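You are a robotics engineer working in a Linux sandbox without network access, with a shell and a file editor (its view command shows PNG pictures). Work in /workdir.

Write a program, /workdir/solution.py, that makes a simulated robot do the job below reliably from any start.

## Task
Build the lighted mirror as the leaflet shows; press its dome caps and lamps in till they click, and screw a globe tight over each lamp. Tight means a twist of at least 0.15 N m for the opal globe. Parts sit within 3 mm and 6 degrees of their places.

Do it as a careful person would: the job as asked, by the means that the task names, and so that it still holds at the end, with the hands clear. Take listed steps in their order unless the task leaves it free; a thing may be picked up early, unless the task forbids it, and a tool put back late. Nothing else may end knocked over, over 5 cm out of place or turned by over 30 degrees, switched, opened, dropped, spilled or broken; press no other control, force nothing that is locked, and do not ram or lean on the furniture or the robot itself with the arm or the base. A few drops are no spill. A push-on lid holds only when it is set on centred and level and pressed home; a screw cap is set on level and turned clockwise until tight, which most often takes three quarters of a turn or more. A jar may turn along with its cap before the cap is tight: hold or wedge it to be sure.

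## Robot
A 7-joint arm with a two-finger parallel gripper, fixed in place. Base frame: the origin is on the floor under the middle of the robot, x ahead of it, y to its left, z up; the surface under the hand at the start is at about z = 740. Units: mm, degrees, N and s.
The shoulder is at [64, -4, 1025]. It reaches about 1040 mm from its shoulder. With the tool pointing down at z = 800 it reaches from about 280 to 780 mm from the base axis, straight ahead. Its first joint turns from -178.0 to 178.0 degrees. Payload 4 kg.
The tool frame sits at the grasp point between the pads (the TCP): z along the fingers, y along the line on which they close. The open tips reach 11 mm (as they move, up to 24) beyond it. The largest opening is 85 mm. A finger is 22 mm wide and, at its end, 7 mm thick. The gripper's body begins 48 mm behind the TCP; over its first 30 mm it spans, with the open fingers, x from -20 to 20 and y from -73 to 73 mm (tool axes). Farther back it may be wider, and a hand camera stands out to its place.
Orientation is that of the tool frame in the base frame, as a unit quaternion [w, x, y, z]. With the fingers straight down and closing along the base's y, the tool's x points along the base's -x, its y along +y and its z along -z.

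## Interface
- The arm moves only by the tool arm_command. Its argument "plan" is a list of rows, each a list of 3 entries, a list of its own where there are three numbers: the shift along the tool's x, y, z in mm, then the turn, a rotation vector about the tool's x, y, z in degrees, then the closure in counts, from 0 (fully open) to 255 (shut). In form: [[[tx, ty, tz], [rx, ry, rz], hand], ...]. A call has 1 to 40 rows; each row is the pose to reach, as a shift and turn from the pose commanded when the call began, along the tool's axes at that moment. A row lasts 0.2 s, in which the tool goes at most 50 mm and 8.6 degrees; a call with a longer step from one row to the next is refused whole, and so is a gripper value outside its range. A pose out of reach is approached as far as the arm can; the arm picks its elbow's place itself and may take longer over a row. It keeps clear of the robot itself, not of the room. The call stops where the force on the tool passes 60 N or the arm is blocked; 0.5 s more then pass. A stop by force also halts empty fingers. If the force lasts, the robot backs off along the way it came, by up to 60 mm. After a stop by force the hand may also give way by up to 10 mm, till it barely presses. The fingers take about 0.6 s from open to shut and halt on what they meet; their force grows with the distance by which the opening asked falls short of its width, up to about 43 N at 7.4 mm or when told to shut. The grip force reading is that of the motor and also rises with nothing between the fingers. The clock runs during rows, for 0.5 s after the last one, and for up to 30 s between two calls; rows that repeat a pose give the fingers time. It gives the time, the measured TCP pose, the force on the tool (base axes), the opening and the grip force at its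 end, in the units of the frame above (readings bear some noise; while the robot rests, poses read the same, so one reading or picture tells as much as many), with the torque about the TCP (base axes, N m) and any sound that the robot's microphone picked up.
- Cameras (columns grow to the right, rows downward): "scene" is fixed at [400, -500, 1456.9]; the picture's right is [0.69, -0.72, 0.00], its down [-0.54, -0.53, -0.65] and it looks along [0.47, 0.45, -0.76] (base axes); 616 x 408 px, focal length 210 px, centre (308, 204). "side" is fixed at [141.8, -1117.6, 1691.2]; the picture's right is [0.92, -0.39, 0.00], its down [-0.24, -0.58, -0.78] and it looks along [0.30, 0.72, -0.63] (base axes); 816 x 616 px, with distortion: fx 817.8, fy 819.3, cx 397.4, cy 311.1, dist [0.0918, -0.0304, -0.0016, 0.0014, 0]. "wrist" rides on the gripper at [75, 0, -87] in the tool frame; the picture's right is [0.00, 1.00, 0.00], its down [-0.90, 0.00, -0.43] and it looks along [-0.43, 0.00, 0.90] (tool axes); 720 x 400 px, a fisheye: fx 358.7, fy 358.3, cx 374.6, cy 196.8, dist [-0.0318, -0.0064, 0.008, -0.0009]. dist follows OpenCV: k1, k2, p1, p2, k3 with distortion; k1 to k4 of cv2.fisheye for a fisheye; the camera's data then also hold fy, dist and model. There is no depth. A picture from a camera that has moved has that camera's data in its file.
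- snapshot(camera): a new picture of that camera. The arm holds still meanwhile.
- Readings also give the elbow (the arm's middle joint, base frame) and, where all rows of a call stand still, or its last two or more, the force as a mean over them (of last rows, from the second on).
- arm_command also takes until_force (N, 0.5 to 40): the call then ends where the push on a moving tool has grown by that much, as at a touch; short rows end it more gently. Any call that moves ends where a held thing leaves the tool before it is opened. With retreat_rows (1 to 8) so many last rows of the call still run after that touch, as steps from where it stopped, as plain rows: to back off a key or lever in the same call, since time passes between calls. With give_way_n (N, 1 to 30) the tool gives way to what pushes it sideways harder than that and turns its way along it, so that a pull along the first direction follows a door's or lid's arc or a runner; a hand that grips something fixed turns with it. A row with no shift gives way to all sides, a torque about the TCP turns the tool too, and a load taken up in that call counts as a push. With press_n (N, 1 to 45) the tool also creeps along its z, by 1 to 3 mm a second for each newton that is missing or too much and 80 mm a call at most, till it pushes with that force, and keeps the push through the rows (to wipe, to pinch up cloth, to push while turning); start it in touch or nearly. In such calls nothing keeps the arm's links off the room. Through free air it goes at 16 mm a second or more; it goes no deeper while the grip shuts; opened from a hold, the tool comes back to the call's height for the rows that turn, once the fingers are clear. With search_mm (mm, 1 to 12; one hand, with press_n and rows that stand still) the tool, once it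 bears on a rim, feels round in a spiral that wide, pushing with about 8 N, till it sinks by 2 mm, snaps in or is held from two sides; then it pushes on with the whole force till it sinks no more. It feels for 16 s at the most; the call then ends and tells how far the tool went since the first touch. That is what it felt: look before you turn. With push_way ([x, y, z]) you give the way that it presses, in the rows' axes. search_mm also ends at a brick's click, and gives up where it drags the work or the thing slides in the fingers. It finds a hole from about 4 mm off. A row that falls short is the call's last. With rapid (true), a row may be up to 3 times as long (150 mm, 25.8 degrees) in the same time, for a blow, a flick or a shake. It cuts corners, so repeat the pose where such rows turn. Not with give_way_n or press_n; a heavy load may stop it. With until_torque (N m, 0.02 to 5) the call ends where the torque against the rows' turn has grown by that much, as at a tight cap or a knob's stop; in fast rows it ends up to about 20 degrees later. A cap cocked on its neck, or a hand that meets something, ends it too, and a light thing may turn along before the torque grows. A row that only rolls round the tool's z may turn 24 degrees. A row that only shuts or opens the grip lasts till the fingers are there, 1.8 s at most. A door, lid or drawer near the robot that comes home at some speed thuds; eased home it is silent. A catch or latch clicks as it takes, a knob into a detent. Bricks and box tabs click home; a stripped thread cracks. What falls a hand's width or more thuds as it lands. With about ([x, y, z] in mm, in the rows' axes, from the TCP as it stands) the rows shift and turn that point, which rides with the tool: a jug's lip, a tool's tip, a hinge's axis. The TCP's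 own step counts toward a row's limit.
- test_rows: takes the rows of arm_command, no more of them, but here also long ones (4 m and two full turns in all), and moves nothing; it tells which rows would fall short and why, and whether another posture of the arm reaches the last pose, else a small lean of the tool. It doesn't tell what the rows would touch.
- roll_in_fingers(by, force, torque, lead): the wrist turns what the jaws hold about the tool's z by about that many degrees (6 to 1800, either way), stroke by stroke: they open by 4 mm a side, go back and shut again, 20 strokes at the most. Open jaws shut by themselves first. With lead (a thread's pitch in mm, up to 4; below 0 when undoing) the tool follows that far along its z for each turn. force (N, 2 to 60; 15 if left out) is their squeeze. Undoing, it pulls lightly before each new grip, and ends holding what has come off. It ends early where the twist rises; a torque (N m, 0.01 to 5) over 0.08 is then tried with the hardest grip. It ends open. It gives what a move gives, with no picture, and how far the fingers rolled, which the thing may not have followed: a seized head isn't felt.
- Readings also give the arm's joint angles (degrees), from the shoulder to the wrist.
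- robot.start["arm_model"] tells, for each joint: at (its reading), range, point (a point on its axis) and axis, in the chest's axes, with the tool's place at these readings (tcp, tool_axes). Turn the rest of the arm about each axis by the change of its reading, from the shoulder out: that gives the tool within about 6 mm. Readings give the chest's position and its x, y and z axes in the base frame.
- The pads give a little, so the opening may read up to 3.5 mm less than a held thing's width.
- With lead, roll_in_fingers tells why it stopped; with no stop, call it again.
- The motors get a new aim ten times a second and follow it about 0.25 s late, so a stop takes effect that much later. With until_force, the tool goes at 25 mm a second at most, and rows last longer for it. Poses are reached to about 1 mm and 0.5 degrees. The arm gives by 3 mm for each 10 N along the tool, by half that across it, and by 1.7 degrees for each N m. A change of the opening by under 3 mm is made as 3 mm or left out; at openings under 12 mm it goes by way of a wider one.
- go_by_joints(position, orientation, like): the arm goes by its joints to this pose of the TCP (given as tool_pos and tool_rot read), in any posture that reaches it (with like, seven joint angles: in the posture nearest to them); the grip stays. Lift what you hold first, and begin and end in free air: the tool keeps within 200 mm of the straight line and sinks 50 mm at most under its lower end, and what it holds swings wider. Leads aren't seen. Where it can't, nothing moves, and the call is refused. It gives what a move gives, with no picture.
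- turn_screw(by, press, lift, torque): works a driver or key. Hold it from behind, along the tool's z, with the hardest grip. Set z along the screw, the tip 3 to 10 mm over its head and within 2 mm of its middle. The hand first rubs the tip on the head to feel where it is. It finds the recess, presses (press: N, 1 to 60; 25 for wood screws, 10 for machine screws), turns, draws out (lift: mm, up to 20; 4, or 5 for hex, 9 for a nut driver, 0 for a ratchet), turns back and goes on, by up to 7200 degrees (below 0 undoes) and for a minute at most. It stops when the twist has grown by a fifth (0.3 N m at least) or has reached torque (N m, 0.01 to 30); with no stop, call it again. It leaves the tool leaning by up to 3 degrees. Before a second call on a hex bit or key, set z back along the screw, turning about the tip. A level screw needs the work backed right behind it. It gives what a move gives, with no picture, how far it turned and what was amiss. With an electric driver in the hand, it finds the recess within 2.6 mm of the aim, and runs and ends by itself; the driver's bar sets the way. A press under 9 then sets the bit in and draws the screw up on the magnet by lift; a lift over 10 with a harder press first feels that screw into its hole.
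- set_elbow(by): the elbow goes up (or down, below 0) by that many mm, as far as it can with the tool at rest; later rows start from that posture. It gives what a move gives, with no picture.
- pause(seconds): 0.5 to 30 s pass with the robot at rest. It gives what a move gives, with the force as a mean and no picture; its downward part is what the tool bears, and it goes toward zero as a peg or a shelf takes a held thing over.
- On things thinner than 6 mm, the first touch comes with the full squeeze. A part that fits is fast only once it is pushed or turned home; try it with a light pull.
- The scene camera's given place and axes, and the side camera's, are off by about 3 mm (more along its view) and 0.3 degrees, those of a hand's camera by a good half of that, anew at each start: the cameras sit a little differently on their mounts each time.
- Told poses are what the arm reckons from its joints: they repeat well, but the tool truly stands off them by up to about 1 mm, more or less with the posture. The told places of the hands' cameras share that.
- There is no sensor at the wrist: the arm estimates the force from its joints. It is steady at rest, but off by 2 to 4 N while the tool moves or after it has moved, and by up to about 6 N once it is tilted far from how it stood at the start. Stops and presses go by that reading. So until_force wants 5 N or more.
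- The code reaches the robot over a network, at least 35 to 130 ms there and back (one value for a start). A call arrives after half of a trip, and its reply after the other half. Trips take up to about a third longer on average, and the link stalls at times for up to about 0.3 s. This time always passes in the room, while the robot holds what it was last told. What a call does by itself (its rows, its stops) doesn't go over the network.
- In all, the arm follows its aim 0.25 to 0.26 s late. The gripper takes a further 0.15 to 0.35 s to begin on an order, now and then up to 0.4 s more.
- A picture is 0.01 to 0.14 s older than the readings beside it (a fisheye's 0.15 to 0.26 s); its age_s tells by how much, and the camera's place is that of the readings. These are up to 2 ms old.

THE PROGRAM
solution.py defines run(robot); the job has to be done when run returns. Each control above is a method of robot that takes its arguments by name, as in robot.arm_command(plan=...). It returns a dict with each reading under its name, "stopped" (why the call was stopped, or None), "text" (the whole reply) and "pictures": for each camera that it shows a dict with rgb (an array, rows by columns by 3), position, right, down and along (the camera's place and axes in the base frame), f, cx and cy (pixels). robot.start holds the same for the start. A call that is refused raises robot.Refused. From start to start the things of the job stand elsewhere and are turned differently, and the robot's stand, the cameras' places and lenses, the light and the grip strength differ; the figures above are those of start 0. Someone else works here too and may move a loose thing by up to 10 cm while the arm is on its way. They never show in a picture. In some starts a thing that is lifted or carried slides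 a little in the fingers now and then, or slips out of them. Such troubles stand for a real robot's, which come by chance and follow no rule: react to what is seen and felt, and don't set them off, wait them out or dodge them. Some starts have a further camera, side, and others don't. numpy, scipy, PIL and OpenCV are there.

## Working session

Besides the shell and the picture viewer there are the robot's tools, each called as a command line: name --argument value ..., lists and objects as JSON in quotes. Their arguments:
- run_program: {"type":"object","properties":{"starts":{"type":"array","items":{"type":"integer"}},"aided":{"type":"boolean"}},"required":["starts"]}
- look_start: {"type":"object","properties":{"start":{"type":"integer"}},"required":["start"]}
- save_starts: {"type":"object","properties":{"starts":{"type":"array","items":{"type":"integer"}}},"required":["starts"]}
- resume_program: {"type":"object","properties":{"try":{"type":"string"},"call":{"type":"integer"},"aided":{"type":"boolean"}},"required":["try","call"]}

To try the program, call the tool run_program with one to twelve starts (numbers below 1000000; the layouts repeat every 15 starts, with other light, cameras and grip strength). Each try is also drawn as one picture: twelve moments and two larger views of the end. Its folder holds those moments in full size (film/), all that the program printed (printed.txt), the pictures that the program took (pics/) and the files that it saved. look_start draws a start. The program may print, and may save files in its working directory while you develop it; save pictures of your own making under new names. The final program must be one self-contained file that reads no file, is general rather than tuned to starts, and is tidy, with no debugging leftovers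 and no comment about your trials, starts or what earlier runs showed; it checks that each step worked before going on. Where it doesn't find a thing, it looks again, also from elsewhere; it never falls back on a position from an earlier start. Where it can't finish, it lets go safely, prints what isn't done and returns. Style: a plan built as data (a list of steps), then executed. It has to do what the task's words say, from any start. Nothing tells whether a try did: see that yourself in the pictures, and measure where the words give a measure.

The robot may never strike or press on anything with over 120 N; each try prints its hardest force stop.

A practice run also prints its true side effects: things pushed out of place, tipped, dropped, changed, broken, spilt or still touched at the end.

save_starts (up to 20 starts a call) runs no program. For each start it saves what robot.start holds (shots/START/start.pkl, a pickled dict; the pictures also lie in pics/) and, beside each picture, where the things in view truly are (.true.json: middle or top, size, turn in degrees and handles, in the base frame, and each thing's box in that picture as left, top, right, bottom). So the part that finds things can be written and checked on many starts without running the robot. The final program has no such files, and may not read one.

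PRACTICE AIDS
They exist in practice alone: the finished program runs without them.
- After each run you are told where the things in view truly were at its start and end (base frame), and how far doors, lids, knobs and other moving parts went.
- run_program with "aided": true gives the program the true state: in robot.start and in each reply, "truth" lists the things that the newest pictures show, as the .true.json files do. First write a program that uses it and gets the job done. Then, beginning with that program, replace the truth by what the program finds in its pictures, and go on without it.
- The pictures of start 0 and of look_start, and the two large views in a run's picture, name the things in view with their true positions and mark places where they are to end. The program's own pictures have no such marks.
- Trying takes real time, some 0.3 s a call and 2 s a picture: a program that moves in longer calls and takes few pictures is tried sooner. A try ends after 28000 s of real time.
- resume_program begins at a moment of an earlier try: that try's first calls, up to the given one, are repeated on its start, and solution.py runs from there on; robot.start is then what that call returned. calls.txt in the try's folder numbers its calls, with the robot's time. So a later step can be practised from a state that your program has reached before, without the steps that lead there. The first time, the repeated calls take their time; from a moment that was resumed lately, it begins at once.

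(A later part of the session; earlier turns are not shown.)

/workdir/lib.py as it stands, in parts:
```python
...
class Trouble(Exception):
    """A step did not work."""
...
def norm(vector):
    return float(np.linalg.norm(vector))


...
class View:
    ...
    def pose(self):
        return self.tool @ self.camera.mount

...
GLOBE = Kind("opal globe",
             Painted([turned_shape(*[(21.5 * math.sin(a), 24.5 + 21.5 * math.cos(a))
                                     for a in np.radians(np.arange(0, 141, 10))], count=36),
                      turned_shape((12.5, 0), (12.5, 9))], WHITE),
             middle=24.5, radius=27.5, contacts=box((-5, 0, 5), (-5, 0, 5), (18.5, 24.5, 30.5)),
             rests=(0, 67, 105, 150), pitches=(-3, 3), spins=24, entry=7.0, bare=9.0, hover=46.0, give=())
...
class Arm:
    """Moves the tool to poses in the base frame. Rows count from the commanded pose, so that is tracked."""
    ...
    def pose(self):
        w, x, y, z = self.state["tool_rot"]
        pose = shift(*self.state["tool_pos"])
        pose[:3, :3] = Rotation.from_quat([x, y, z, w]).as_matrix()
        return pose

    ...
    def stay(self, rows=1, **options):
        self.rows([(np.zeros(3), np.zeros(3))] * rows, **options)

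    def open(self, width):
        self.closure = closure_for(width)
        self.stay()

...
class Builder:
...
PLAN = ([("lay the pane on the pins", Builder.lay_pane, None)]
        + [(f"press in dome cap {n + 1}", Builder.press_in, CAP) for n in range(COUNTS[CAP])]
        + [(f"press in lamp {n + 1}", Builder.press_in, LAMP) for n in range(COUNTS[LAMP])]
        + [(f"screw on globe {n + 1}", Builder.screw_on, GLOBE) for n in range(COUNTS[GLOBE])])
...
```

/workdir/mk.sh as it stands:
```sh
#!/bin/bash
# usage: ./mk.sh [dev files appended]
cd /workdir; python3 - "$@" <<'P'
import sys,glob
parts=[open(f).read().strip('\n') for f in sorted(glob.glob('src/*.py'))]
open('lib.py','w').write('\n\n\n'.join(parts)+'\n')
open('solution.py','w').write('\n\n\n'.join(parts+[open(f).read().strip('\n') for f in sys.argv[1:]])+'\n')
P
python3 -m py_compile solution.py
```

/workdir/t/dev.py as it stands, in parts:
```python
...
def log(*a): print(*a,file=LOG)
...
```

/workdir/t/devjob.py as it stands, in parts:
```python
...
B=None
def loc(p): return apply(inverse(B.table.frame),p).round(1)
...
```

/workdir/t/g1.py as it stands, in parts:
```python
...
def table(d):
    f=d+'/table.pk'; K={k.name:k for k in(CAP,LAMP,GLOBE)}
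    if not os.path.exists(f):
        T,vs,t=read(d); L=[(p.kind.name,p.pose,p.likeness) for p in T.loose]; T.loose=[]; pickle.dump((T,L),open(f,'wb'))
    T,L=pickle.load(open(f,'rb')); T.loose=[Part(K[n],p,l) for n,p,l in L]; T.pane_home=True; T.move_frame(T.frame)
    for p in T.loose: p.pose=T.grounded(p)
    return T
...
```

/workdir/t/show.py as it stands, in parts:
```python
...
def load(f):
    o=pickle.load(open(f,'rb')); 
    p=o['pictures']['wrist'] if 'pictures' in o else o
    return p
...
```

```bash
cd /workdir && cat src/10_geometry.py src/15_hand.py src/20_camera.py src/25_fitting.py
```

```text
# ---------------------------------------------------------------- geometry

UP = np.array([0.0, 0.0, 1.0])


def rot(vector):
    """The pose that turns by a rotation vector."""
    pose = np.eye(4)
    pose[:3, :3] = cv2.Rodrigues(np.radians(np.asarray(vector, float)))[0]
    return pose


def rot_x(angle):
    return rot([angle, 0, 0])


def rot_y(angle):
    return rot([0, angle, 0])


def rot_z(angle):
    return rot([0, 0, angle])


def shift(x, y, z):
    pose = np.eye(4)
    pose[:3, 3] = x, y, z
    return pose


def flat_pose(x, y, z, yaw):
    return shift(x, y, z) @ rot_z(yaw)


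def inverse(pose):
    return np.linalg.inv(pose)


def apply(pose, points):
    return np.asarray(points, float) @ pose[:3, :3].T + pose[:3, 3]


def turn_of(pose):
    """The rotation vector of a pose."""
    return Rotation.from_matrix(pose[:3, :3]).as_rotvec(degrees=True)


def nudge(six):
    """The pose made of a shift (three numbers) and a rotation vector (three more)."""
    return shift(*six[:3]) @ rot(six[3:6])


def raised(pose, by):
    return shift(0, 0, by) @ pose


def turned_at(pose, turn, point):
    """The pose after a turn (base axes) about a point."""
    return shift(*point) @ turn @ shift(*-np.asarray(point)) @ pose


def bearing(vector):
    return math.degrees(math.atan2(vector[1], vector[0]))


def wrap(angle, period=360.0):
    return (angle + period / 2) % period - period / 2


def norm(vector):
    return float(np.linalg.norm(vector))


def angle_between(a, b):
    return math.degrees(math.atan2(norm(np.cross(a, b)), float(np.dot(a, b))))


def swing(a, b):
    """The least turn that takes direction a to direction b."""
    axis = np.cross(a, b)
    if norm(axis) < 1e-9:
        axis = np.array([1.0, 0.0, 0.0])
    return rot(axis / norm(axis) * angle_between(a, b))


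def hand_turn(heading, pitch=0.0):
    """Fingers down with the camera toward heading; a positive pitch lifts the camera's side."""
    return rot_z(heading) @ rot_y(-pitch) @ rot_x(180)


def lean_and_heading(pose):
    """Splits a tool pose into its lean from the vertical (a rotation vector) and its heading."""
    lean = swing(-UP, pose[:3, 2])
    return turn_of(lean), bearing((lean.T @ pose)[:3, 0])


def box(xs, ys, zs):
    """The corners of a box given by three ranges."""
    return np.array([(x, y, z) for x in xs for y in ys for z in zs], float)


def turned_shape(*rings, count=24):
    """Points on a body of revolution about z, given as (radius, z) pairs."""
    angles = np.arange(count) * 2 * np.pi / count
    return np.array([(r * math.cos(a), r * math.sin(a), z) for r, z in rings for a in angles])


def slab(half, *zs):
    return box((-half[0], half[0]), (-half[1], half[1]), zs)


def dotted(pieces, spacing):
    """Points all over convex pieces, no two in one cube of the spacing's size."""
    shares = np.linspace(0, 1, 25)[:, None, None, None]
    points = np.vstack(list(pieces) + [(p[:, None] * shares + p * (1 - shares)).reshape(-1, 3) for p in pieces])
    return points[np.unique(np.round(points / spacing), axis=0, return_index=True)[1]]


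def disc(radius):
    return (np.hypot(*np.mgrid[-radius:radius + 1, -radius:radius + 1]) <= radius + 0.3).astype(np.uint8)


def shrunk(mask, cells):
    return cv2.erode(mask.astype(np.uint8), disc(cells), borderValue=0) > 0
# ---------------------------------------------------------------- the hand's shape (tool axes)

def tip_of(width):
    """How far the finger tips reach beyond the TCP."""
    return 24.2 - 57.15 * (1 - math.cos(math.asin((width / 2 - 5.3) / 57.15)))


def both_sides(pieces):
    return [piece * [1, side, 1] for piece in pieces for side in (1, -1)]


def pads(width):
    """The pads as they look, with their bevelled tips."""
    face = (10.93, -PAD_LENGTH), (10.93, -3.5), (8.1, 0)
    return both_sides([np.array([(side * x, width / 2 + y, tip_of(width) + z)
                                 for x, z in face for side in (1, -1) for y in (0.13, 6.68)])])


def finger_pieces(width):
    """The fingers as convex pieces, each given by its corners."""
    inner, tip = width / 2, tip_of(width)

    def prism(half, *corners):
        return np.array([(x, y, z) for x in (-half, half) for y, z in corners])

    knuckle = 62 + width * 0.08, -64 - width * 0.28
    return pads(width) + both_sides([
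        prism(7.5, (inner + 7, tip - 3), (inner + 12, tip - 3), (inner + 14.5, tip - 7), (inner + 30, tip - 43),
              (inner + 7, tip - 43)),
        prism(14, (inner + 2, tip - 35), (inner + 14, tip - 35), (inner + 30, tip - 41), (inner + 33, tip - 47),
              knuckle, (inner + 2, tip - 55)),
        prism(20, (inner + 1, tip - 50), (inner + 15, tip - 50), (knuckle[0] - 8, knuckle[1] - 12), (6, -90))])


BODY = [box((-20, 20), (-43, 43), (-48, -78)),
        turned_shape((42, -78), (42, -150), count=12),
        box((-56, 0), (-25, 25), (-85, -125)),
        box((0, 97), (-22, 22), (-84, -120)),
        box((0, 80), (-47, 47), (-135, -175)),
        turned_shape((47, -150), (47, -360), count=8)]


@lru_cache(maxsize=None)
def hand_points(width):
    """Points on the finger tips, and on all the rest of the hand."""
    tip = tip_of(width)
    full_pads = both_sides([box((-PAD_HALF, PAD_HALF), (width / 2, width / 2 + 7), (tip, tip - PAD_LENGTH))])
    pieces = finger_pieces(width)
    return dotted(full_pads + pieces[2:4], 3.5), np.vstack([dotted(pieces[4:], 10), dotted(BODY, 20)])
# ---------------------------------------------------------------- the hand's camera

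class Camera:
    """What all pictures share: the lens, the camera's place on the hand, and the colour of the wood."""

    def __init__(self, picture, tool):
        u, _, vt = np.linalg.svd(np.column_stack([picture[k] for k in ("right", "down", "along")]))
        told = shift(*picture["position"])
        told[:3, :3] = u @ vt
        self.mount = inverse(tool) @ told
        self.focal = np.array([picture["f"], picture["fy"]])
        self.centre = np.array([picture["cx"], picture["cy"]])
        self.distortion = picture["dist"]
        self.wood = np.ones(2, np.float32)


class View:
    """A fisheye picture with the place of the hand that took it."""

    def __init__(self, camera, rgb, tool, width):
        self.camera, self.rgb, self.tool, self.width = camera, np.ascontiguousarray(rgb), tool, width
        self.mirror = None      # the height of the mirror under the thing looked at

    @property
    def pose(self):
        return self.tool @ self.camera.mount

    @property
    def eye(self):
        return self.pose[:3, 3]

    def project(self, points):
        pose, k = self.pose, self.camera.distortion
        local = (np.asarray(points, float) - pose[:3, 3]) @ pose[:3, :3]
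        radius = np.hypot(local[..., 0], local[..., 1]) + 1e-9
        angle = np.arctan2(radius, local[..., 2])
        square = np.minimum(angle, 1.3) ** 2
        bent = angle * (1 + square * (k[0] + square * (k[1] + square * (k[2] + square * k[3]))))
        return local[..., :2] * (bent / radius)[..., None] * self.camera.focal + self.camera.centre

    @cached_property
    def colour(self):
        """Red and blue over green: shade and exposure drop out."""
        smooth = cv2.GaussianBlur(self.rgb.astype(np.float32), (0, 0), 0.6) + 4
        return smooth[..., ::2] / smooth[..., 1:2]

    @cached_property
    def tint(self):
        """How much more red and blue than the wood each pixel holds."""
        return self.colour / self.camera.wood - 1

    @cached_property
    def light(self):
        """How bright each pixel is beside the rest of the picture."""
        green = self.rgb[..., 1].astype(np.float32)
        return green / np.percentile(green[self.clear > 0], 60)

    @cached_property
    def clear(self):
        """1 where the picture shows the room, 0 on the fingers and outside the lens."""
        height, width = self.rgb.shape[:2]
        rows, columns = np.mgrid[:height, :width]
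        (cx, cy), focal = self.camera.centre, self.camera.focal[0]
        mask = ((np.hypot(columns - cx, rows - cy) < LENS_RADIUS * focal) & (rows < cy + PALM_ROW * focal))
        mask = mask.astype(np.uint8)
        for piece in finger_pieces(self.width):
            self.paint(mask, apply(self.tool, piece), 0, margin=2)
        mask[[0, 1, -2, -1]] = mask[:, [0, 1, -2, -1]] = 0
        return mask

    def paint(self, image, points, value, margin=0):
        """Fills the outline of a convex body."""
        hull = np.round(cv2.convexHull(self.project(points).astype(np.float32))).astype(np.int32)
        cv2.fillConvexPoly(image, hull, value)
        if margin:
            cv2.polylines(image, [hull], True, value, 2 * margin)

    def without(self, bodies):
        """This view with the outlines of convex bodies left out."""
        view = copy.copy(self)
        view.tint, view.clear = self.tint, self.clear.copy()
        for body in bodies:
            self.paint(view.clear, body, 0, margin=2)
        return view

    def on_mirror(self, glass):
        """This view for a thing that lies on the glass, whose dim grey then counts as plain ground."""
        view, inside = copy.copy(self), np.zeros_like(self.clear)
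        self.paint(inside, glass, 1)
        dim = inside * np.clip((1.0 - self.light) / 0.2, 0, 1) * (self.tint[..., 1] > 0)
        view.tint, view.mirror = self.tint * (1 - dim[..., None]), glass[:, 2].max()
        return view

    def at(self, image, points):
        """What an image of this view's size holds where the points appear."""
        return sample(image, self.project(points)[None])[0]


def sample(image, pixels):
    """The image at pixels (rows by columns by 2), 0 outside it."""
    return cv2.remap(image, pixels.astype(np.float32), None, cv2.INTER_LINEAR)


def wood_colour(views):
    """The warmest of the common colours of these pictures."""
    colours = np.concatenate([v.colour[(v.clear > 0) & (v.light > 0.6)][::7] for v in views])
    counts = cv2.GaussianBlur(np.histogram2d(*colours.T, bins=200, range=[(0, 2)] * 2)[0], (0, 0), 2)
    peaks = np.argwhere((counts >= cv2.dilate(counts, disc(5))) & (counts > 0.3 * counts.max()))
    wood = (max(peaks, key=lambda peak: peak[0] - peak[1]) + 0.5) / 100
    return np.median(colours[np.abs(colours - wood).max(1) < 0.07], 0).astype(np.float32)
# ---------------------------------------------------------------- fitting shapes to pictures

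RED, GREEN, BLUE = 0, 1, 2


@dataclass
class Edged:
    """A convex piece whose outline shows as a step in one colour: inside brighter (1), darker (-1) or either (0)."""
    points: np.ndarray
    channel: int
    sign: int
    straight: bool = True
    of_hand: bool = False


def outline(view, points, straight):
    """Points on the outline of a convex body under the camera, and its outward direction in the picture."""
    rays = points - view.eye
    corners = points[cv2.convexHull((rays[:, :2] / -rays[:, 2:]).astype(np.float32), returnPoints=False)[:, 0]]
    sides = np.roll(corners, -1, 0) - corners
    lengths = np.linalg.norm(sides, axis=1)
    spacing = norm(rays.mean(0)) / 150
    counts = np.maximum(1, np.round(lengths / spacing).astype(int)) if straight else (lengths < 5).astype(int)
    side = np.repeat(np.arange(len(corners)), counts)
    share = np.concatenate([(np.arange(n) + 0.5) / max(n, 1) for n in counts])
    marks = corners[side] + sides[side] * share[:, None]
    along = view.project(marks + 0.01 * sides[side]) - view.project(marks)
    return marks, along[:, ::-1] * [-1, 1] / (np.linalg.norm(along, axis=1, keepdims=True) + 1e-12)


def find_edges(view, piece, pose, reach):
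    """Looks across the outline for its step. Gives the marks that found one, where, their normals, and how many looked."""
    marks, normals = outline(view, apply(pose, piece.points), piece.straight)
    offsets = np.arange(-reach - 2, reach + 2.1, 0.5)
    pixels = view.project(marks)[:, None] + offsets[:, None] * normals[:, None]
    seen = (sample(view.clear, pixels).min(1) > 0) | piece.of_hand
    profile = sample(view.rgb[..., piece.channel].astype(np.float32), pixels)
    step = -ndimage.gaussian_filter1d(profile, 1.6, order=1) / (np.median(profile, 1, keepdims=True) + 20)
    step = step * piece.sign if piece.sign else np.abs(step)
    best = (step * (1 - 0.4 * (offsets / offsets[-1]) ** 2))[:, 2:-2].argmax(1) + 2
    before, peak, after = (step[np.arange(len(marks)), best + i] for i in (-1, 0, 1))
    good = seen & (peak > 0.018) & (peak >= before) & (peak >= after)
    offset = offsets[best] + 0.25 * (after - before) / np.maximum(2 * peak - before - after, 1e-9)
    found = view.project(marks) + offset[:, None] * normals
    return apply(inverse(pose), marks[good]), found[good], normals[good], int(seen.sum())


def fit_edges(views, pieces, guess, slack, reaches=(6, 3, 2)):
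    """The pose that lays the pieces' outlines on the pictures, and the share of outline that then fits.

    slack tells how far the thing may be from the guess, along and about its own axes.
    """
    six = np.zeros(6)
    for reach in reaches:
        edges = []
        for view in views:
            marks, found, normals, looked = zip(*(find_edges(view, p, guess @ nudge(six), reach) for p in pieces))
            edges.append((view, np.concatenate(marks), np.concatenate(found), np.concatenate(normals), sum(looked)))

        def misses(values):
            pose = guess @ nudge(values)
            return np.concatenate([((view.project(apply(pose, marks)) - found) * normals).sum(1)
                                   for view, marks, found, normals, _ in edges])

        def costs(values):
            miss = misses(values)
            return np.concatenate([miss / np.sqrt(1 + (3 * miss / reach) ** 2), values / slack])

        six = least_squares(costs, six, x_scale=slack, max_nfev=12).x
    return guess @ nudge(six), np.sum(np.abs(misses(six)) < 1) / max(sum(e[4] for e in edges), 60)


def calibrate(views):
    """Corrects the camera's place on the hand from where the pads appear; in the mean picture only they stand out."""
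    first = views[0]
    view = View(first.camera, np.mean([v.rgb for v in views], 0).astype(np.uint8), first.tool, first.width)
    pieces = [Edged(pad, RED, -1, of_hand=True) for pad in pads(view.width)]
    guesses = [view.tool @ shift(x, y, z) for x in (-2, 2) for y in (-3, 0, 3) for z in (-5, 0, 5)]
    pose, fit = max((fit_edges([view], pieces, guess, np.array([3, 3, 3, 0.02, 0.02, 0.02]), (10, 6, 3, 2))
                     for guess in guesses), key=lambda result: result[1])
    if fit < 0.4:
        raise Trouble("the camera does not show the fingers")
    view.camera.mount = shift(*(inverse(pose) @ view.tool)[:3, 3]) @ view.camera.mount


@dataclass
class Painted:
    """A small thing as it looks: convex pieces in one tint, with flat marks (corners, normal) in yellow."""
    pieces: list
    tint: tuple
    marks: list = ()
    shiny: bool = False


class Patch:
    """The piece of a picture round a point, to be compared with drawings of a small thing."""

    FINE = 4

    def __init__(self, view, shape, point, radius):
        self.view, self.shape = view, shape
        half = math.ceil(radius * view.camera.focal[0] / norm(point - view.eye))
        self.size = 2 * half
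        self.corner = np.round(view.project(point)) - half
        pixels = np.dstack(np.meshgrid(np.arange(self.size), np.arange(self.size))) + self.corner
        self.clear = sample(view.clear, pixels)[..., None].astype(np.float32)
        self.tint = sample(view.tint, pixels)
        if shape.shiny:
            blue = sample(view.colour[..., 1], pixels) / view.camera.wood[1] - 1
            self.tint = self.metal(blue, sample(view.rgb[..., GREEN], pixels) > 235)[..., None] * np.float32(shape.tint)
        # What is unlike the wood may be another thing, so leaving it uncovered costs only so much.
        strength = np.linalg.norm(self.tint, axis=-1, keepdims=True)
        self.behind = self.tint * np.maximum(1 - 0.15 / (strength + 1e-6), 0)

    def metal(self, blue, glare):
        """How much of each pixel is yellow metal: less blue than the ground, or a gleam within that."""
        rim = np.hypot(*(np.mgrid[:self.size, :self.size] - self.size / 2)) > 0.35 * self.size
        metal = np.clip((np.clip(np.percentile(blue[rim], 30), -0.08, 0.2) - blue - 0.12) / 0.18, 0, 1)
        metal[glare & (blue < 0.25)] = 1
        solid = cv2.morphologyEx((metal > 0.5).astype(np.uint8), cv2.MORPH_OPEN, np.ones((2, 2), np.uint8))
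        solid = ndimage.binary_fill_holes(cv2.morphologyEx(solid, cv2.MORPH_CLOSE, disc(max(1, self.size // 14))))
        metal = np.maximum(metal, cv2.erode(solid.astype(np.uint8), disc(1)))
        return cv2.GaussianBlur(metal.astype(np.float32), (0, 0), 0.6)

    def draw(self, pose):
        """How much of each pixel the thing covers, and how much its marks do."""
        def fill(points, value):
            pixels = ((self.view.project(apply(image, points)) - self.corner + 0.5) * self.FINE - 0.5) * 16
            cv2.fillConvexPoly(canvas, cv2.convexHull(np.round(pixels).astype(np.int32)), value, shift=4)

        canvas = np.zeros((self.size * self.FINE, self.size * self.FINE, 2), np.uint8)
        images = [pose]
        if self.view.mirror is not None:
            images.insert(0, shift(0, 0, 2 * self.view.mirror) @ np.diag([1, 1, -1, 1]) @ pose)
        for image in images:
            eye = apply(inverse(image), self.view.eye)
            for piece in self.shape.pieces:
                fill(piece, (255, 0))
            for corners, normal in self.shape.marks:
                if np.dot(eye - corners[0], normal) > 0:
                    fill(corners, (255, 255))
        cover = cv2.resize(canvas, (self.size, self.size), interpolation=cv2.INTER_AREA).astype(np.float32) / 255
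        cover = cv2.GaussianBlur(cover, (0, 0), 0.9)
        return cover[..., :1], cover[..., 1:]

    def surroundings(self, pose):
        """The tint behind the thing, carried in from just outside its outline."""
        hidden = ndimage.binary_dilation(self.draw(pose)[0][..., 0] > 0.3, iterations=4) | (self.clear[..., 0] == 0)
        nearest = ndimage.distance_transform_edt(hidden, return_distances=False, return_indices=True)
        return self.tint[nearest[0], nearest[1]]

    def misses(self, pose, blur):
        cover, marks = self.draw(pose)
        drawn = (1 - cover) * self.behind + (cover - marks) * np.float32(self.shape.tint) + marks * np.float32(YELLOW)
        return cv2.GaussianBlur((drawn - self.tint) * self.clear, (0, 0), blur).ravel()

    def likeness(self, pose):
        """The share of the drawing that the picture bears out, less the share of its border that looks the same."""
        cover, clear = self.draw(pose)[0][..., 0], self.clear[..., 0] > 0
        inside = clear & (cover > 0.8)
        border = clear & (cover < 0.02) & ndimage.binary_dilation(cover > 0.02, iterations=3)
        limit = 0.07 + 0.25 * abs(self.shape.tint[1])
        fits = np.linalg.norm(self.misses(pose, 0.7).reshape(self.size, self.size, 2), axis=-1) < limit
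        same = np.linalg.norm(self.tint - self.shape.tint, axis=-1) < limit
        return (fits & inside).sum() / max(inside.sum(), 40) - 0.6 * (same & border).sum() / max(border.sum(), 1)


def misfit(patches, pose, blur):
    return sum(float(np.sum(patch.misses(pose, blur) ** 2)) for patch in patches)


def fit_drawing(patches, guess, axes, slack, blurs):
    """The pose at which the drawings match the patches best; one step is taken at each blur.

    slack tells how far the thing may be from the guess, along and about the given axes.
    """
    six, slack, inner = np.zeros(6), np.asarray(slack, float), inverse(axes) @ guess
    free = np.flatnonzero(slack)
    for blur in blurs:
        def misses(values):
            return np.concatenate([patch.misses(axes @ nudge(values) @ inner, blur) for patch in patches])

        steps = np.array([0.3, 0.3, 0.3, 1.5, 1.5, 2.5]) * max(1, blur / 1.5)
        slopes = np.column_stack([(misses(six + step) - misses(six - step)) / (2 * step.sum())
                                  for step in np.diag(steps)[free]])
        pull = 0.3 / slack[free] ** 2
        six[free] -= np.linalg.solve(slopes.T @ slopes + np.diag(pull), slopes.T @ misses(six) + pull * six[free])
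    return axes @ nudge(six) @ inner
```

```bash
cd /workdir && cat > t/faults.py <<'E'
PLAN[:]=[PLAN[0],PLAN[1],PLAN[5],PLAN[6],PLAN[11],PLAN[12]]
ATTEMPTS=5
_follow=Arm.follow; _dropped=set()
def _f(s,poses,rest=2,**o):
    poses=list(poses); h=B.hold if B else None
    if h is not None and not o and h.kind not in _dropped and norm(poses[-1][:2,3]-s.aim[:2,3])>120:
        _dropped.add(h.kind); rng=np.random.default_rng(int(abs(s.robot.start['tool_pos'][0])*10)+len(_dropped))
        share=rng.uniform(.15,.95); total=norm(poses[-1][:2,3]-s.aim[:2,3])
        k=next(i for i,p in enumerate(poses) if norm(poses[-1][:2,3]-p[:2,3])<=(1-share)*total)
        _follow(s,poses[:k+1],rest=1); c=s.closure; s.open(h.width+6); s.closure=c; s.stay()
        log('= DROPPED',h.kind and h.kind.name,loc(s.pose[:3,3]))
        raise Trouble('the arm: the held thing left the tool')
    return _follow(s,poses,rest,**o)
Arm.follow=_f
_twist=Builder.twist; _jam=[]
def _t(s,*a):
    if not _jam and s.wound>400 and any(k is GLOBE for k,_ in s.table.seated):
        _jam.append(1); raise Trouble('the globe jams')
    return _twist(s,*a)
Builder.twist=_t
E
./mk.sh t/dev.py t/devjob.py t/faults.py && python3 -c "import solution"
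```

```text
(no output)
```

run_program --starts '[15,18,20,22,25,26,28,29]' --aided true

```text
start 15: the program ran to its end; ended at 1055 s after 597 calls; force stops 0; side effects: none; picture: runs/020_start15/film.png
truly, at the start (base frame, mm): mirror frame middle [619.0, -105.0, 757.0], turned -90.0 degrees; mirror pane middle [595.0, -370.0, 767.0], turned -90.0 degrees; dome cap middle [686.0, -543.0, 747.0], turned -87.0 degrees; dome cap middle [765.0, -417.0, 747.0], turned 152.0 degrees; dome cap middle [421.0, -501.0, 747.0], turned -66.0 degrees; dome cap middle [820.0, -344.0, 747.0], turned -104.0 degrees; capsule lamp middle [766.0, 193.0, 747.0], turned 166.0 degrees; capsule lamp middle [622.0, 338.0, 747.0], turned 171.0 degrees; capsule lamp middle [692.0, 329.0, 747.0], turned -45.0 degrees; capsule lamp middle [451.0, -26.0, 747.0], turned 151.0 degrees; capsule lamp middle [757.0, 244.0, 747.0], turned -69.0 degrees; capsule lamp middle [497.0, 313.0, 755.0], turned -33.0 degrees; opal globe middle [612.0, 272.0, 771.0], turned -90.0 degrees; opal globe middle [613.0, 198.0, 771.0], turned -90.0 degrees; opal globe middle [437.0, 80.0, 763.0], turned 170.0 degrees; opal globe middle [583.0, 119.0, 771.0], turned -146.0 degrees
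truly, at the end (base frame, mm): mirror frame middle [618.0, -104.0, 757.0], turned -90.0 degrees; mirror pane middle [618.0, -105.0, 773.0], turned -90.0 degrees; dome cap middle [698.0, -165.0, 773.0], turned 31.0 degrees; dome cap middle [765.0, -417.0, 747.0], turned 152.0 degrees; dome cap middle [698.0, -45.0, 774.0], turned -64.0 degrees; dome cap middle [820.0, -344.0, 747.0], turned -104.0 degrees; capsule lamp middle [766.0, 193.0, 747.0], turned 166.0 degrees; capsule lamp middle [701.0, 9.0, 782.0], turned -90.0 degrees; capsule lamp middle [474.0, -122.0, 747.0], turned 176.0 degrees; capsule lamp middle [757.0, 244.0, 747.0], turned -69.0 degrees; capsule lamp middle [497.0, 313.0, 755.0], turned -33.0 degrees; opal globe middle [612.0, 272.0, 771.0], turned -90.0 degrees; opal globe middle [701.0, 9.0, 789.0], turned 20.0 degrees; opal globe middle [437.0, 80.0, 763.0], turned 170.0 degrees; opal globe middle [731.0, -64.0, 784.0], turned 82.0 degrees; opal globe middle [618.0, -218.0, 789.0], turned -140.0 degrees
Trouble: the arm: the held thing left the tool.
Trouble: the arm: the held thing left the tool.
Trouble: the arm: the held thing left the tool.
Trouble: the arm: the held thing left the tool.
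Trouble: the globe jams.
The mirror is built.

start 18: the program ran to its end; ended at 1021 s after 573 calls; force stops 0; side effects: none; picture: runs/020_start18/film.png
truly, at the start (base frame, mm): mirror frame middle [649.0, -152.0, 757.0], turned -85.0 degrees; mirror pane middle [662.0, -422.0, 767.0], turned -92.0 degrees; dome cap middle [747.0, -525.0, 755.0], turned -27.0 degrees; dome cap middle [452.0, -560.0, 747.0], turned 123.0 degrees; dome cap middle [428.0, -295.0, 747.0], turned 71.0 degrees; dome cap middle [548.0, -607.0, 747.0], turned 96.0 degrees; capsule lamp middle [729.0, 188.0, 755.0], turned -88.0 degrees; capsule lamp middle [474.0, 219.0, 747.0], turned -115.0 degrees; capsule lamp middle [548.0, 290.0, 747.0], turned -61.0 degrees; capsule lamp middle [500.0, 109.0, 747.0], turned -141.0 degrees; capsule lamp middle [547.0, 175.0, 755.0], turned -79.0 degrees; capsule lamp middle [510.0, 220.0, 747.0], turned 106.0 degrees; opal globe middle [655.0, 214.0, 771.0], turned -90.0 degrees; opal globe middle [655.0, 140.0, 771.0], turned -90.0 degrees; opal globe middle [387.0, 81.0, 763.0], turned 45.0 degrees; opal globe middle [375.0, -10.0, 763.0], turned -92.0 degrees
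truly, at the end (base frame, mm): mirror frame middle [647.0, -153.0, 757.0], turned -86.0 degrees; mirror pane middle [648.0, -152.0, 773.0], turned -86.0 degrees; dome cap middle [747.0, -525.0, 755.0], turned -27.0 degrees; dome cap middle [723.0, -87.0, 773.0], turned 173.0 degrees; dome cap middle [605.0, -169.0, 791.0], turned 55.0 degrees; dome cap middle [548.0, -607.0, 747.0], turned 96.0 degrees; capsule lamp middle [729.0, 186.0, 755.0], turned -82.0 degrees; capsule lamp middle [474.0, 219.0, 747.0], turned -115.0 degrees; capsule lamp middle [722.0, -33.0, 782.0], turned -85.0 degrees; capsule lamp middle [549.0, 175.0, 755.0], turned 4.0 degrees; capsule lamp middle [510.0, 220.0, 747.0], turned 106.0 degrees; opal globe middle [655.0, -266.0, 789.0], turned 21.0 degrees; opal globe middle [722.0, -33.0, 789.0], turned 48.0 degrees; opal globe middle [387.0, 81.0, 763.0], turned 45.0 degrees; opal globe middle [375.0, -10.0, 763.0], turned -92.0 degrees; opal globe middle [653.0, 328.0, 763.0], turned -92.0 degrees
Trouble: the arm: the held thing left the tool.
Trouble: the arm: the held thing left the tool.
Trouble: the arm: the held thing left the tool.
Trouble: the arm: the held thing left the tool.
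Trouble: the globe jams.
The mirror is built.

start 20: the program ran to its end; ended at 1161 s after 638 calls; force stops 0; side effects: none; picture: runs/020_start20/film.png
truly, at the start (base frame, mm): mirror frame middle [433.0, -444.0, 757.0], turned -134.0 degrees; mirror pane middle [230.0, -612.0, 767.0], turned -135.0 degrees; dome cap middle [120.0, -495.0, 747.0], turned 119.0 degrees; dome cap middle [346.0, -757.0, 747.0], turned 107.0 degrees; dome cap middle [67.0, -675.0, 747.0], turned 2.0 degrees; dome cap middle [-19.0, -594.0, 747.0], turned 109.0 degrees; capsule lamp middle [490.0, -179.0, 751.0], turned 109.0 degrees; capsule lamp middle [780.0, -312.0, 747.0], turned 153.0 degrees; capsule lamp middle [655.0, -330.0, 755.0], turned -20.0 degrees; capsule lamp middle [523.0, -138.0, 747.0], turned 64.0 degrees; capsule lamp middle [484.0, -274.0, 747.0], turned -136.0 degrees; capsule lamp middle [594.0, -53.0, 747.0], turned 92.0 degrees; opal globe middle [685.0, -170.0, 771.0], turned -135.0 degrees; opal globe middle [633.0, -223.0, 771.0], turned -135.0 degrees; opal globe middle [596.0, -299.0, 771.0], turned -64.0 degrees; opal globe middle [866.0, -118.0, 761.0], turned -73.0 degrees
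truly, at the end (base frame, mm): mirror frame middle [433.0, -444.0, 757.0], turned -134.0 degrees; mirror pane middle [433.0, -443.0, 773.0], turned -133.0 degrees; dome cap middle [411.0, -468.0, 773.0], turned -157.0 degrees; dome cap middle [346.0, -757.0, 747.0], turned 107.0 degrees; dome cap middle [67.0, -675.0, 747.0], turned 2.0 degrees; dome cap middle [532.0, -456.0, 773.0], turned -128.0 degrees; capsule lamp middle [414.0, -583.0, 782.0], turned 49.0 degrees; capsule lamp middle [780.0, -312.0, 747.0], turned 153.0 degrees; capsule lamp middle [655.0, -330.0, 755.0], turned -20.0 degrees; capsule lamp middle [523.0, -138.0, 747.0], turned 64.0 degrees; capsule lamp middle [483.0, -274.0, 747.0], turned 47.0 degrees; capsule lamp middle [354.0, -526.0, 782.0], turned 46.0 degrees; opal globe middle [414.0, -583.0, 789.0], turned -27.0 degrees; opal globe middle [354.0, -526.0, 789.0], turned 37.0 degrees; opal globe middle [120.0, -478.0, 761.0], turned -12.0 degrees; opal globe middle [866.0, -118.0, 761.0], turned -73.0 degrees
Trouble: the arm: the held thing left the tool.
Trouble: the arm: the held thing left the tool.
Trouble: the arm: the held thing left the tool.
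Trouble: the arm: the held thing left the tool.
Trouble: the globe does not go over the lamp.
Trouble: the globe jams.
The mirror is built.

start 22: the program ran to its end; ended at 1232 s after 703 calls; force stops 0; side effects: none; picture: runs/020_start22/film.png
truly, at the start (base frame, mm): mirror frame middle [569.0, -103.0, 757.0], turned -90.0 degrees; mirror pane middle [609.0, -372.0, 767.0], turned -89.0 degrees; dome cap middle [467.0, -372.0, 747.0], turned 13.0 degrees; dome cap middle [613.0, -475.0, 755.0], turned 128.0 degrees; dome cap middle [443.0, -564.0, 747.0], turned -26.0 degrees; dome cap middle [738.0, -450.0, 747.0], turned 159.0 degrees; capsule lamp middle [691.0, 221.0, 755.0], turned 180.0 degrees; capsule lamp middle [443.0, 183.0, 747.0], turned -129.0 degrees; capsule lamp middle [755.0, 233.0, 747.0], turned -97.0 degrees; capsule lamp middle [501.0, 341.0, 747.0], turned 46.0 degrees; capsule lamp middle [756.0, 165.0, 747.0], turned 151.0 degrees; capsule lamp middle [653.0, 209.0, 755.0], turned 22.0 degrees; opal globe middle [605.0, 264.0, 771.0], turned -90.0 degrees; opal globe middle [605.0, 190.0, 771.0], turned -90.0 degrees; opal globe middle [347.0, 156.0, 763.0], turned 77.0 degrees; opal globe middle [699.0, 296.0, 771.0], turned -173.0 degrees
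truly, at the end (base frame, mm): mirror frame middle [569.0, -103.0, 757.0], turned -90.0 degrees; mirror pane middle [569.0, -103.0, 773.0], turned -90.0 degrees; dome cap middle [467.0, -372.0, 747.0], turned 13.0 degrees; dome cap middle [613.0, -475.0, 755.0], turned 128.0 degrees; dome cap middle [649.0, -43.0, 773.0], turned 135.0 degrees; dome cap middle [738.0, -450.0, 747.0], turned 159.0 degrees; capsule lamp middle [651.0, -217.0, 782.0], turned 86.0 degrees; capsule lamp middle [651.0, 11.0, 782.0], turned 89.0 degrees; capsule lamp middle [755.0, 233.0, 747.0], turned -97.0 degrees; capsule lamp middle [501.0, 341.0, 747.0], turned 46.0 degrees; capsule lamp middle [756.0, 165.0, 747.0], turned 151.0 degrees; capsule lamp middle [654.0, 207.0, 755.0], turned -67.0 degrees; opal globe middle [651.0, 11.0, 789.0], turned -150.0 degrees; opal globe middle [449.0, -300.0, 763.0], turned -3.0 degrees; opal globe middle [339.0, 89.0, 763.0], turned 77.0 degrees; opal globe middle [699.0, 296.0, 771.0], turned -173.0 degrees
Trouble: the arm: the held thing left the tool.
Trouble: the arm stopped in row 5: the held thing left the tool; the commanded pose is now the measured one.
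Trouble: the arm: the held thing left the tool.
Trouble: the arm: the held thing left the tool.
Trouble: the arm: the held thing left the tool.
Trouble: the globe does not go over the lamp.
Trouble: the globe jams.
The mirror is built.

start 25: the program ran to its end; ended at 1100 s after 593 calls; force stops 0; side effects: none; picture: runs/020_start25/film.png
truly, at the start (base frame, mm): mirror frame middle [600.0, -5.0, 757.0], turned -90.0 degrees; mirror pane middle [595.0, -270.0, 767.0], turned -90.0 degrees; dome cap middle [806.0, -308.0, 747.0], turned -100.0 degrees; dome cap middle [450.0, -472.0, 747.0], turned 51.0 degrees; dome cap middle [426.0, -143.0, 747.0], turned -32.0 degrees; dome cap middle [458.0, -423.0, 747.0], turned -159.0 degrees; capsule lamp middle [553.0, 279.0, 755.0], turned -22.0 degrees; capsule lamp middle [588.0, 267.0, 755.0], turned -93.0 degrees; capsule lamp middle [445.0, 395.0, 747.0], turned 45.0 degrees; capsule lamp middle [457.0, 368.0, 747.0], turned -22.0 degrees; capsule lamp middle [458.0, 58.0, 747.0], turned 83.0 degrees; capsule lamp middle [463.0, 289.0, 747.0], turned 97.0 degrees; opal globe middle [605.0, 364.0, 771.0], turned -90.0 degrees; opal globe middle [605.0, 290.0, 771.0], turned -90.0 degrees; opal globe middle [870.0, 221.0, 763.0], turned 142.0 degrees; opal globe middle [837.0, 362.0, 763.0], turned -116.0 degrees
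truly, at the end (base frame, mm): mirror frame middle [600.0, -6.0, 757.0], turned -90.0 degrees; mirror pane middle [601.0, -6.0, 773.0], turned -90.0 degrees; dome cap middle [806.0, -308.0, 747.0], turned -100.0 degrees; dome cap middle [680.0, 54.0, 773.0], turned 53.0 degrees; dome cap middle [426.0, -143.0, 747.0], turned -32.0 degrees; dome cap middle [554.0, -218.0, 755.0], turned -137.0 degrees; capsule lamp middle [553.0, 279.0, 755.0], turned -22.0 degrees; capsule lamp middle [588.0, 265.0, 755.0], turned -93.0 degrees; capsule lamp middle [728.0, -103.0, 747.0], turned -1.0 degrees; capsule lamp middle [682.0, -120.0, 782.0], turned -90.0 degrees; capsule lamp middle [458.0, 58.0, 747.0], turned 83.0 degrees; capsule lamp middle [682.0, 108.0, 782.0], turned 90.0 degrees; opal globe middle [605.0, 364.0, 771.0], turned -90.0 degrees; opal globe middle [651.0, 371.0, 770.0], turned 7.0 degrees; opal globe middle [870.0, 221.0, 763.0], turned 142.0 degrees; opal globe middle [837.0, 362.0, 763.0], turned -116.0 degrees
Trouble: the arm: the held thing left the tool.
Trouble: the arm: the held thing left the tool.
Trouble: the arm: the held thing left the tool.
Trouble: the arm: the held thing left the tool.
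Trouble: the globe jams.
The mirror is built.

start 26: the program ran to its end; ended at 1023 s after 558 calls; force stops 0; side effects: none; picture: runs/020_start26/film.png
truly, at the start (base frame, mm): mirror frame middle [569.0, 42.0, 757.0], turned -88.0 degrees; mirror pane middle [595.0, -220.0, 767.0], turned -90.0 degrees; dome cap middle [728.0, -136.0, 747.0], turned -135.0 degrees; dome cap middle [578.0, -395.0, 747.0], turned -145.0 degrees; dome cap middle [405.0, -160.0, 747.0], turned -139.0 degrees; dome cap middle [821.0, -280.0, 747.0], turned -57.0 degrees; capsule lamp middle [656.0, 228.0, 755.0], turned 47.0 degrees; capsule lamp middle [597.0, 229.0, 755.0], turned -142.0 degrees; capsule lamp middle [477.0, 466.0, 747.0], turned 119.0 degrees; capsule lamp middle [586.0, 290.0, 755.0], turned 89.0 degrees; capsule lamp middle [460.0, 393.0, 747.0], turned 66.0 degrees; capsule lamp middle [725.0, 232.0, 747.0], turned -9.0 degrees; opal globe middle [605.0, 414.0, 771.0], turned -90.0 degrees; opal globe middle [605.0, 340.0, 771.0], turned -90.0 degrees; opal globe middle [844.0, 329.0, 763.0], turned -154.0 degrees; opal globe middle [531.0, 521.0, 763.0], turned -108.0 degrees
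truly, at the end (base frame, mm): mirror frame middle [569.0, 42.0, 757.0], turned -88.0 degrees; mirror pane middle [569.0, 42.0, 773.0], turned -88.0 degrees; dome cap middle [728.0, -136.0, 747.0], turned -135.0 degrees; dome cap middle [578.0, -395.0, 747.0], turned -145.0 degrees; dome cap middle [647.0, 104.0, 773.0], turned -16.0 degrees; dome cap middle [821.0, -280.0, 747.0], turned -57.0 degrees; capsule lamp middle [654.0, -70.0, 782.0], turned -88.0 degrees; capsule lamp middle [647.0, 158.0, 782.0], turned -89.0 degrees; capsule lamp middle [477.0, 466.0, 747.0], turned 119.0 degrees; capsule lamp middle [586.0, 290.0, 755.0], turned 89.0 degrees; capsule lamp middle [460.0, 393.0, 747.0], turned 66.0 degrees; capsule lamp middle [725.0, 232.0, 747.0], turned -9.0 degrees; opal globe middle [605.0, 414.0, 771.0], turned -90.0 degrees; opal globe middle [647.0, 158.0, 789.0], turned 25.0 degrees; opal globe middle [844.0, 329.0, 763.0], turned -154.0 degrees; opal globe middle [531.0, 521.0, 763.0], turned -108.0 degrees
Trouble: the arm: the held thing left the tool.
Trouble: the arm: the held thing left the tool.
Trouble: the arm: the held thing left the tool.
Trouble: the arm: the held thing left the tool.
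Trouble: the globe jams.
The mirror is built.

start 28: the program ran to its end; ended at 1153 s after 593 calls; force stops 0; side effects: none; picture: runs/020_start28/film.png
truly, at the start (base frame, mm): mirror frame middle [564.0, -111.0, 757.0], turned -91.0 degrees; mirror pane middle [601.0, -380.0, 767.0], turned -90.0 degrees; dome cap middle [372.0, -413.0, 747.0], turned 22.0 degrees; dome cap middle [634.0, -501.0, 755.0], turned -6.0 degrees; dome cap middle [494.0, -485.0, 755.0], turned 56.0 degrees; dome cap middle [458.0, -411.0, 747.0], turned 0.0 degrees; capsule lamp middle [836.0, 170.0, 747.0], turned -24.0 degrees; capsule lamp middle [676.0, 288.0, 755.0], turned -137.0 degrees; capsule lamp middle [765.0, 294.0, 747.0], turned -153.0 degrees; capsule lamp middle [458.0, 175.0, 747.0], turned -95.0 degrees; capsule lamp middle [673.0, 46.0, 747.0], turned 98.0 degrees; capsule lamp middle [496.0, 173.0, 755.0], turned 16.0 degrees; opal globe middle [605.0, 264.0, 771.0], turned -90.0 degrees; opal globe middle [605.0, 190.0, 771.0], turned -90.0 degrees; opal globe middle [682.0, 141.0, 771.0], turned -81.0 degrees; opal globe middle [585.0, 355.0, 763.0], turned -78.0 degrees
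truly, at the end (base frame, mm): mirror frame middle [564.0, -111.0, 757.0], turned -91.0 degrees; mirror pane middle [563.0, -111.0, 773.0], turned -91.0 degrees; dome cap middle [576.0, -141.0, 773.0], turned 89.0 degrees; dome cap middle [634.0, -501.0, 755.0], turned -6.0 degrees; dome cap middle [494.0, -485.0, 755.0], turned 56.0 degrees; dome cap middle [645.0, -53.0, 773.0], turned 89.0 degrees; capsule lamp middle [836.0, 170.0, 747.0], turned -24.0 degrees; capsule lamp middle [643.0, -227.0, 782.0], turned 88.0 degrees; capsule lamp middle [552.0, -22.0, 771.0], turned 91.0 degrees; capsule lamp middle [648.0, 1.0, 782.0], turned 89.0 degrees; capsule lamp middle [673.0, 46.0, 747.0], turned 97.0 degrees; capsule lamp middle [498.0, 173.0, 755.0], turned 6.0 degrees; opal globe middle [636.0, -153.0, 789.0], turned -49.0 degrees; opal globe middle [643.0, -227.0, 789.0], turned 3.0 degrees; opal globe middle [682.0, 141.0, 771.0], turned -81.0 degrees; opal globe middle [585.0, 355.0, 763.0], turned -78.0 degrees
Trouble: the arm: the held thing left the tool.
Trouble: the arm: the held thing left the tool.
Trouble: the arm: the held thing left the tool.
Trouble: the arm: the held thing left the tool.
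Trouble: the globe jams.
The mirror is built.

start 29: the program ran to its end; ended at 1046 s after 576 calls; force stops 0; side effects: none; picture: runs/020_start29/film.png
truly, at the start (base frame, mm): mirror frame middle [597.0, -103.0, 757.0], turned -93.0 degrees; mirror pane middle [595.0, -370.0, 767.0], turned -90.0 degrees; dome cap middle [403.0, -548.0, 747.0], turned -164.0 degrees; dome cap middle [307.0, -416.0, 747.0], turned -89.0 degrees; dome cap middle [533.0, -507.0, 755.0], turned 15.0 degrees; dome cap middle [851.0, -434.0, 747.0], turned -13.0 degrees; capsule lamp middle [492.0, 323.0, 747.0], turned 100.0 degrees; capsule lamp middle [609.0, 367.0, 747.0], turned 47.0 degrees; capsule lamp middle [611.0, 318.0, 747.0], turned -163.0 degrees; capsule lamp middle [454.0, 335.0, 747.0], turned -166.0 degrees; capsule lamp middle [553.0, 345.0, 747.0], turned 119.0 degrees; capsule lamp middle [662.0, 244.0, 755.0], turned 33.0 degrees; opal globe middle [605.0, 264.0, 771.0], turned -90.0 degrees; opal globe middle [605.0, 190.0, 771.0], turned -90.0 degrees; opal globe middle [838.0, 99.0, 761.0], turned 27.0 degrees; opal globe middle [849.0, 165.0, 763.0], turned -30.0 degrees
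truly, at the end (base frame, mm): mirror frame middle [595.0, -103.0, 757.0], turned -94.0 degrees; mirror pane middle [595.0, -102.0, 773.0], turned -94.0 degrees; dome cap middle [679.0, -48.0, 773.0], turned -3.0 degrees; dome cap middle [652.0, -74.0, 773.0], turned -89.0 degrees; dome cap middle [533.0, -507.0, 755.0], turned 15.0 degrees; dome cap middle [851.0, -434.0, 747.0], turned -13.0 degrees; capsule lamp middle [492.0, 323.0, 747.0], turned 100.0 degrees; capsule lamp middle [609.0, 367.0, 747.0], turned 47.0 degrees; capsule lamp middle [611.0, 318.0, 747.0], turned -163.0 degrees; capsule lamp middle [454.0, 335.0, 747.0], turned -166.0 degrees; capsule lamp middle [669.0, -222.0, 782.0], turned 86.0 degrees; capsule lamp middle [588.0, -217.0, 782.0], turned -94.0 degrees; opal globe middle [669.0, -222.0, 789.0], turned 1.0 degrees; opal globe middle [741.0, 192.0, 761.0], turned -137.0 degrees; opal globe middle [838.0, 99.0, 761.0], turned 27.0 degrees; opal globe middle [849.0, 165.0, 763.0], turned -30.0 degrees
Trouble: the arm: the held thing left the tool.
Trouble: the arm: the held thing left the tool.
Trouble: the arm: the held thing left the tool.
Trouble: the arm: the held thing left the tool.
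Trouble: the globe jams.
The mirror is built.
```

```bash
cd /workdir; for s in 15 18 20 22 25 26 28 29; do echo "== $s"; grep "DROPPED\|= table" runs/020_start$s/log.txt | sed "s/mount \[[^]]*\]//; s/dome cap/c/g; s/capsule lamp/l/g; s/opal globe/g/g; s/array//g; s/= table \[[^]]*\]/T/; s/[',]//g; s/  */ /g" | cut -c1-150 | grep -v "^T \[(c 4 4) (l 6 6) (g 6 6)\] \[\] weak \[\]"; done
```

```text
== 15
= DROPPED None [-46.8 -75.4 86.1]
= DROPPED c [77.9 60.2 74.7]
T [(c 4 4) (l 6 6) (g 6 6)] [] weak [(c ([81.2 61.9 29.3]) 0.48)]
= DROPPED l [-179.6 -73.4 63.2]
T [(c 3 3) (l 6 6) (g 6 6)] [] weak []
= DROPPED g [-12.1 -2.5 114.3]
T [(c 3 3) (l 4 4) (g 6 6)] [] weak []
T [(c 3 3) (l 4 4) (g 5 5)] [] weak [(c ([ -19.1 -507.6 10.2]) 0.49)]
== 18
= DROPPED None [ -43.3 -113.6 86.7]
= DROPPED c [-46.2 -14.5 88.7]
T [(c 3 4) (l 6 6) (g 6 6)] [] weak []
= DROPPED l [-168.3 111.9 61.2]
T [(c 2 3) (l 6 6) (g 6 6)] [] weak []
= DROPPED g [ 51.1 209.5 114.4]
T [(c 2 3) (l 4 4) (g 6 6)] [] weak []
T [(c 2 3) (l 4 4) (g 5 5)] [] weak []
== 20
T [(c 4 4) (l 6 6) (g 6 6)] [] weak [(l ([-69.2 167.9 7.3]) 0.67)]
= DROPPED None [ -58.6 -148.4 86. ]
= DROPPED c [ 0.3 -31.6 73.4]
T [(c 4 4) (l 6 6) (g 6 6)] [] weak [(c ([ 1.5 -32.5 27.6]) 0.66)]
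= DROPPED l [-46.8 99.3 88.6]
T [(c 3 3) (l 6 6) (g 6 6)] [] weak []
= DROPPED g [-23.8 126.9 98.1]
T [(c 3 3) (l 4 4) (g 6 6)] [] weak []
T [(c 3 3) (l 4 4) (g 5 5)] [] weak []
T [(c 3 3) (l 4 4) (g 5 5)] [] weak [(c ([ 1.3 -33.4 29.8]) 0.66)]
== 22
= DROPPED None [ -17.8 -153.3 86.4]
T [(c 4 4) (l 6 6) (g 6 6)] [] weak [(c ([-100.6 -269.7 8.1]) 0.67)]
= DROPPED c [ 22.4 -87.9 73. ]
= DROPPED l [-161.3 16.6 62.5]
T [(c 3 3) (l 6 6) (g 6 6)] [] weak []
= DROPPED g [ 59.7 108.3 114.8]
T [(c 3 3) (l 4 4) (g 6 6)] [] weak []
T [(c 3 3) (l 4 4) (g 5 5)] [] weak []
T [(c 3 3) (l 4 4) (g 5 5)] [] weak []
== 25
= DROPPED None [ -43.4 -113.6 85.4]
= DROPPED c [ -52.3 -211.7 72.1]
= DROPPED l [ 59.2 -46.1 389.3]
T [(c 3 3) (l 6 6) (g 6 6)] [] weak []
= DROPPED g [ 72.5 136.4 115.2]
T [(c 3 3) (l 4 4) (g 6 6)] [] weak []
T [(c 3 3) (l 4 4) (g 5 5)] [] weak []
== 26
= DROPPED None [-41. 0.6 85.3]
= DROPPED c [-111.7 -135.8 86.1]
= DROPPED l [-140.7 320.1 82.2]
T [(c 3 3) (l 6 6) (g 6 6)] [] weak []
= DROPPED g [-92.8 189.7 114.2]
T [(c 3 3) (l 4 4) (g 6 6)] [] weak []
T [(c 3 3) (l 4 4) (g 5 5)] [] weak []
== 28
T [(c 4 4) (l 6 6) (g 6 6)] [] weak [(c ([-181.9 -304.9 7. ]) 0.62)]
= DROPPED None [ -21.6 -115.6 86. ]
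= DROPPED c [ 13.6 -32.1 73.6]
T [(c 4 4) (l 6 6) (g 6 6)] [] weak [(c ([ 15.1 -30.6 27.5]) 0.66)]
= DROPPED l [ -1.5 46.2 105.6]
T [(c 3 3) (l 6 6) (g 6 6)] [] weak []
= DROPPED g [ 74.1 -39. 115.7]
T [(c 3 3) (l 4 4) (g 6 6)] [] weak []
T [(c 3 3) (l 4 4) (g 5 5)] [] weak [(g ([-59.8 282.9 14.6]) 0.67) (c ([ 15.1 -29.6 26.4]) 0.66)]
== 29
= DROPPED None [-37.3 -87.8 86. ]
= DROPPED c [53.5 32.8 85.9]
= DROPPED l [-146.9 -205.4 99.7]
T [(c 2 3) (l 6 6) (g 6 6)] [] weak []
= DROPPED g [ 24.4 143.3 114.6]
T [(c 2 3) (l 4 4) (g 6 6)] [] weak []
T [(c 3 3) (l 4 4) (g 5 5)] [] weak []
```

```bash
cd /workdir && ls runs/016_start1 | grep -v "^[vh][0-9]" ; cat runs/016_start1/printed.txt | head -5; cat > t/fin.py <<'E'
# final state of runs, from the last truth that each picture gave
import sys,glob,pickle,numpy as np,math
for d in sorted(glob.glob('runs/%s_start*'%sys.argv[1]),key=lambda s:int(s.split('start')[1])):
    seen={}
    fs=sorted(glob.glob(d+'/v*.pkl'))
    for f in fs[-40:]:
        tr=pickle.load(open(f,'rb'))['truth'] or []
        F=[t for t in tr if 'frame' in t['name']]
        if not F: continue
        F=F[0]; a=math.radians(F['yaw']+90); R=np.array([[math.cos(a),math.sin(a)],[-math.sin(a),math.cos(a)]])
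        for t in tr:
            p=R@(np.array(t['centre'][:2])-F['centre'][:2])
            if 'lamp' in t['name'] and abs(t['centre'][2]-782)<3: seen[tuple(np.round(p/40))]=(round((t['yaw']-F['yaw']+90)%180-90),t['tilt'])
    print(d[5:],list(seen.values()))
E
timeout 200 python3 t/fin.py 016; timeout 200 python3 t/fin.py 015
```

```text
calls.txt
cam.pk
film
film.png
log.txt
pics
printed.txt
solution.py
The mirror is built.
016_start1 [(1, 0), (-2, 0), (-1, 0), (1, 0), (0, 0), (-1, 0)]
016_start2 [(0, 0), (-1, 0), (-3, 0), (-1, 0), (0, 0), (0, 0)]
016_start3 [(0, 0), (-1, 0), (-1, 0), (-1, 0), (-2, 0), (-1, 0)]
016_start4 [(1, 0), (-1, 0), (0, 0), (0, 0), (-2, 0), (0, 0)]
016_start6 [(1, 0), (2, 0), (2, 0), (0, 0), (1, 0), (0, 0)]
016_start8 [(-1, 0), (-2, 0), (-1, 0), (-2, 0), (-2, 0), (-1, 0)]
016_start10 [(0, 0), (0, 0), (0, 0), (-1, 0), (-2, 0), (0, 0)]
016_start11 []
016_start12 [(-1, 0), (0, 0), (-1, 0), (-4, 0), (-1, 0), (-1, 0)]
016_start13 [(0, 0), (-2, 0), (1, 0), (0, 0), (-2, 0), (2, 0)]
016_start14 [(1, 0), (-1, 0), (1, 0), (1, 0), (-3, 0), (1, 0)]
015_start0 [(2, 0), (-1, 0), (-3, 0), (-2, 0), (0, 0), (-2, 0)]
015_start1 []
015_start2 []
015_start3 [(-1, 0), (0, 0), (-2, 0), (-1, 0), (0, 0)]
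015_start4 [(-1, 0), (0, 0), (-1, 0), (-1, 0), (0, 0), (0, 0)]
015_start5 [(-1, 0), (2, 0), (-1, 0), (0, 0), (-2, 0), (0, 0)]
015_start6 [(1, 0), (0, 0), (0, 0), (0, 0), (2, 0), (0, 0)]
015_start7 [(-2, 0), (1, 0), (0, 0), (1, 0), (-1, 0), (1, 0)]
015_start9 [(0, 0), (0, 0), (0, 0), (1, 0), (1, 0), (1, 0)]
015_start12 [(-2, 0), (-1, 0), (-1, 0), (-2, 0), (1, 0)]
015_start14 [(1, 0), (0, 0), (2, 0), (1, 0), (0, 0)]
```

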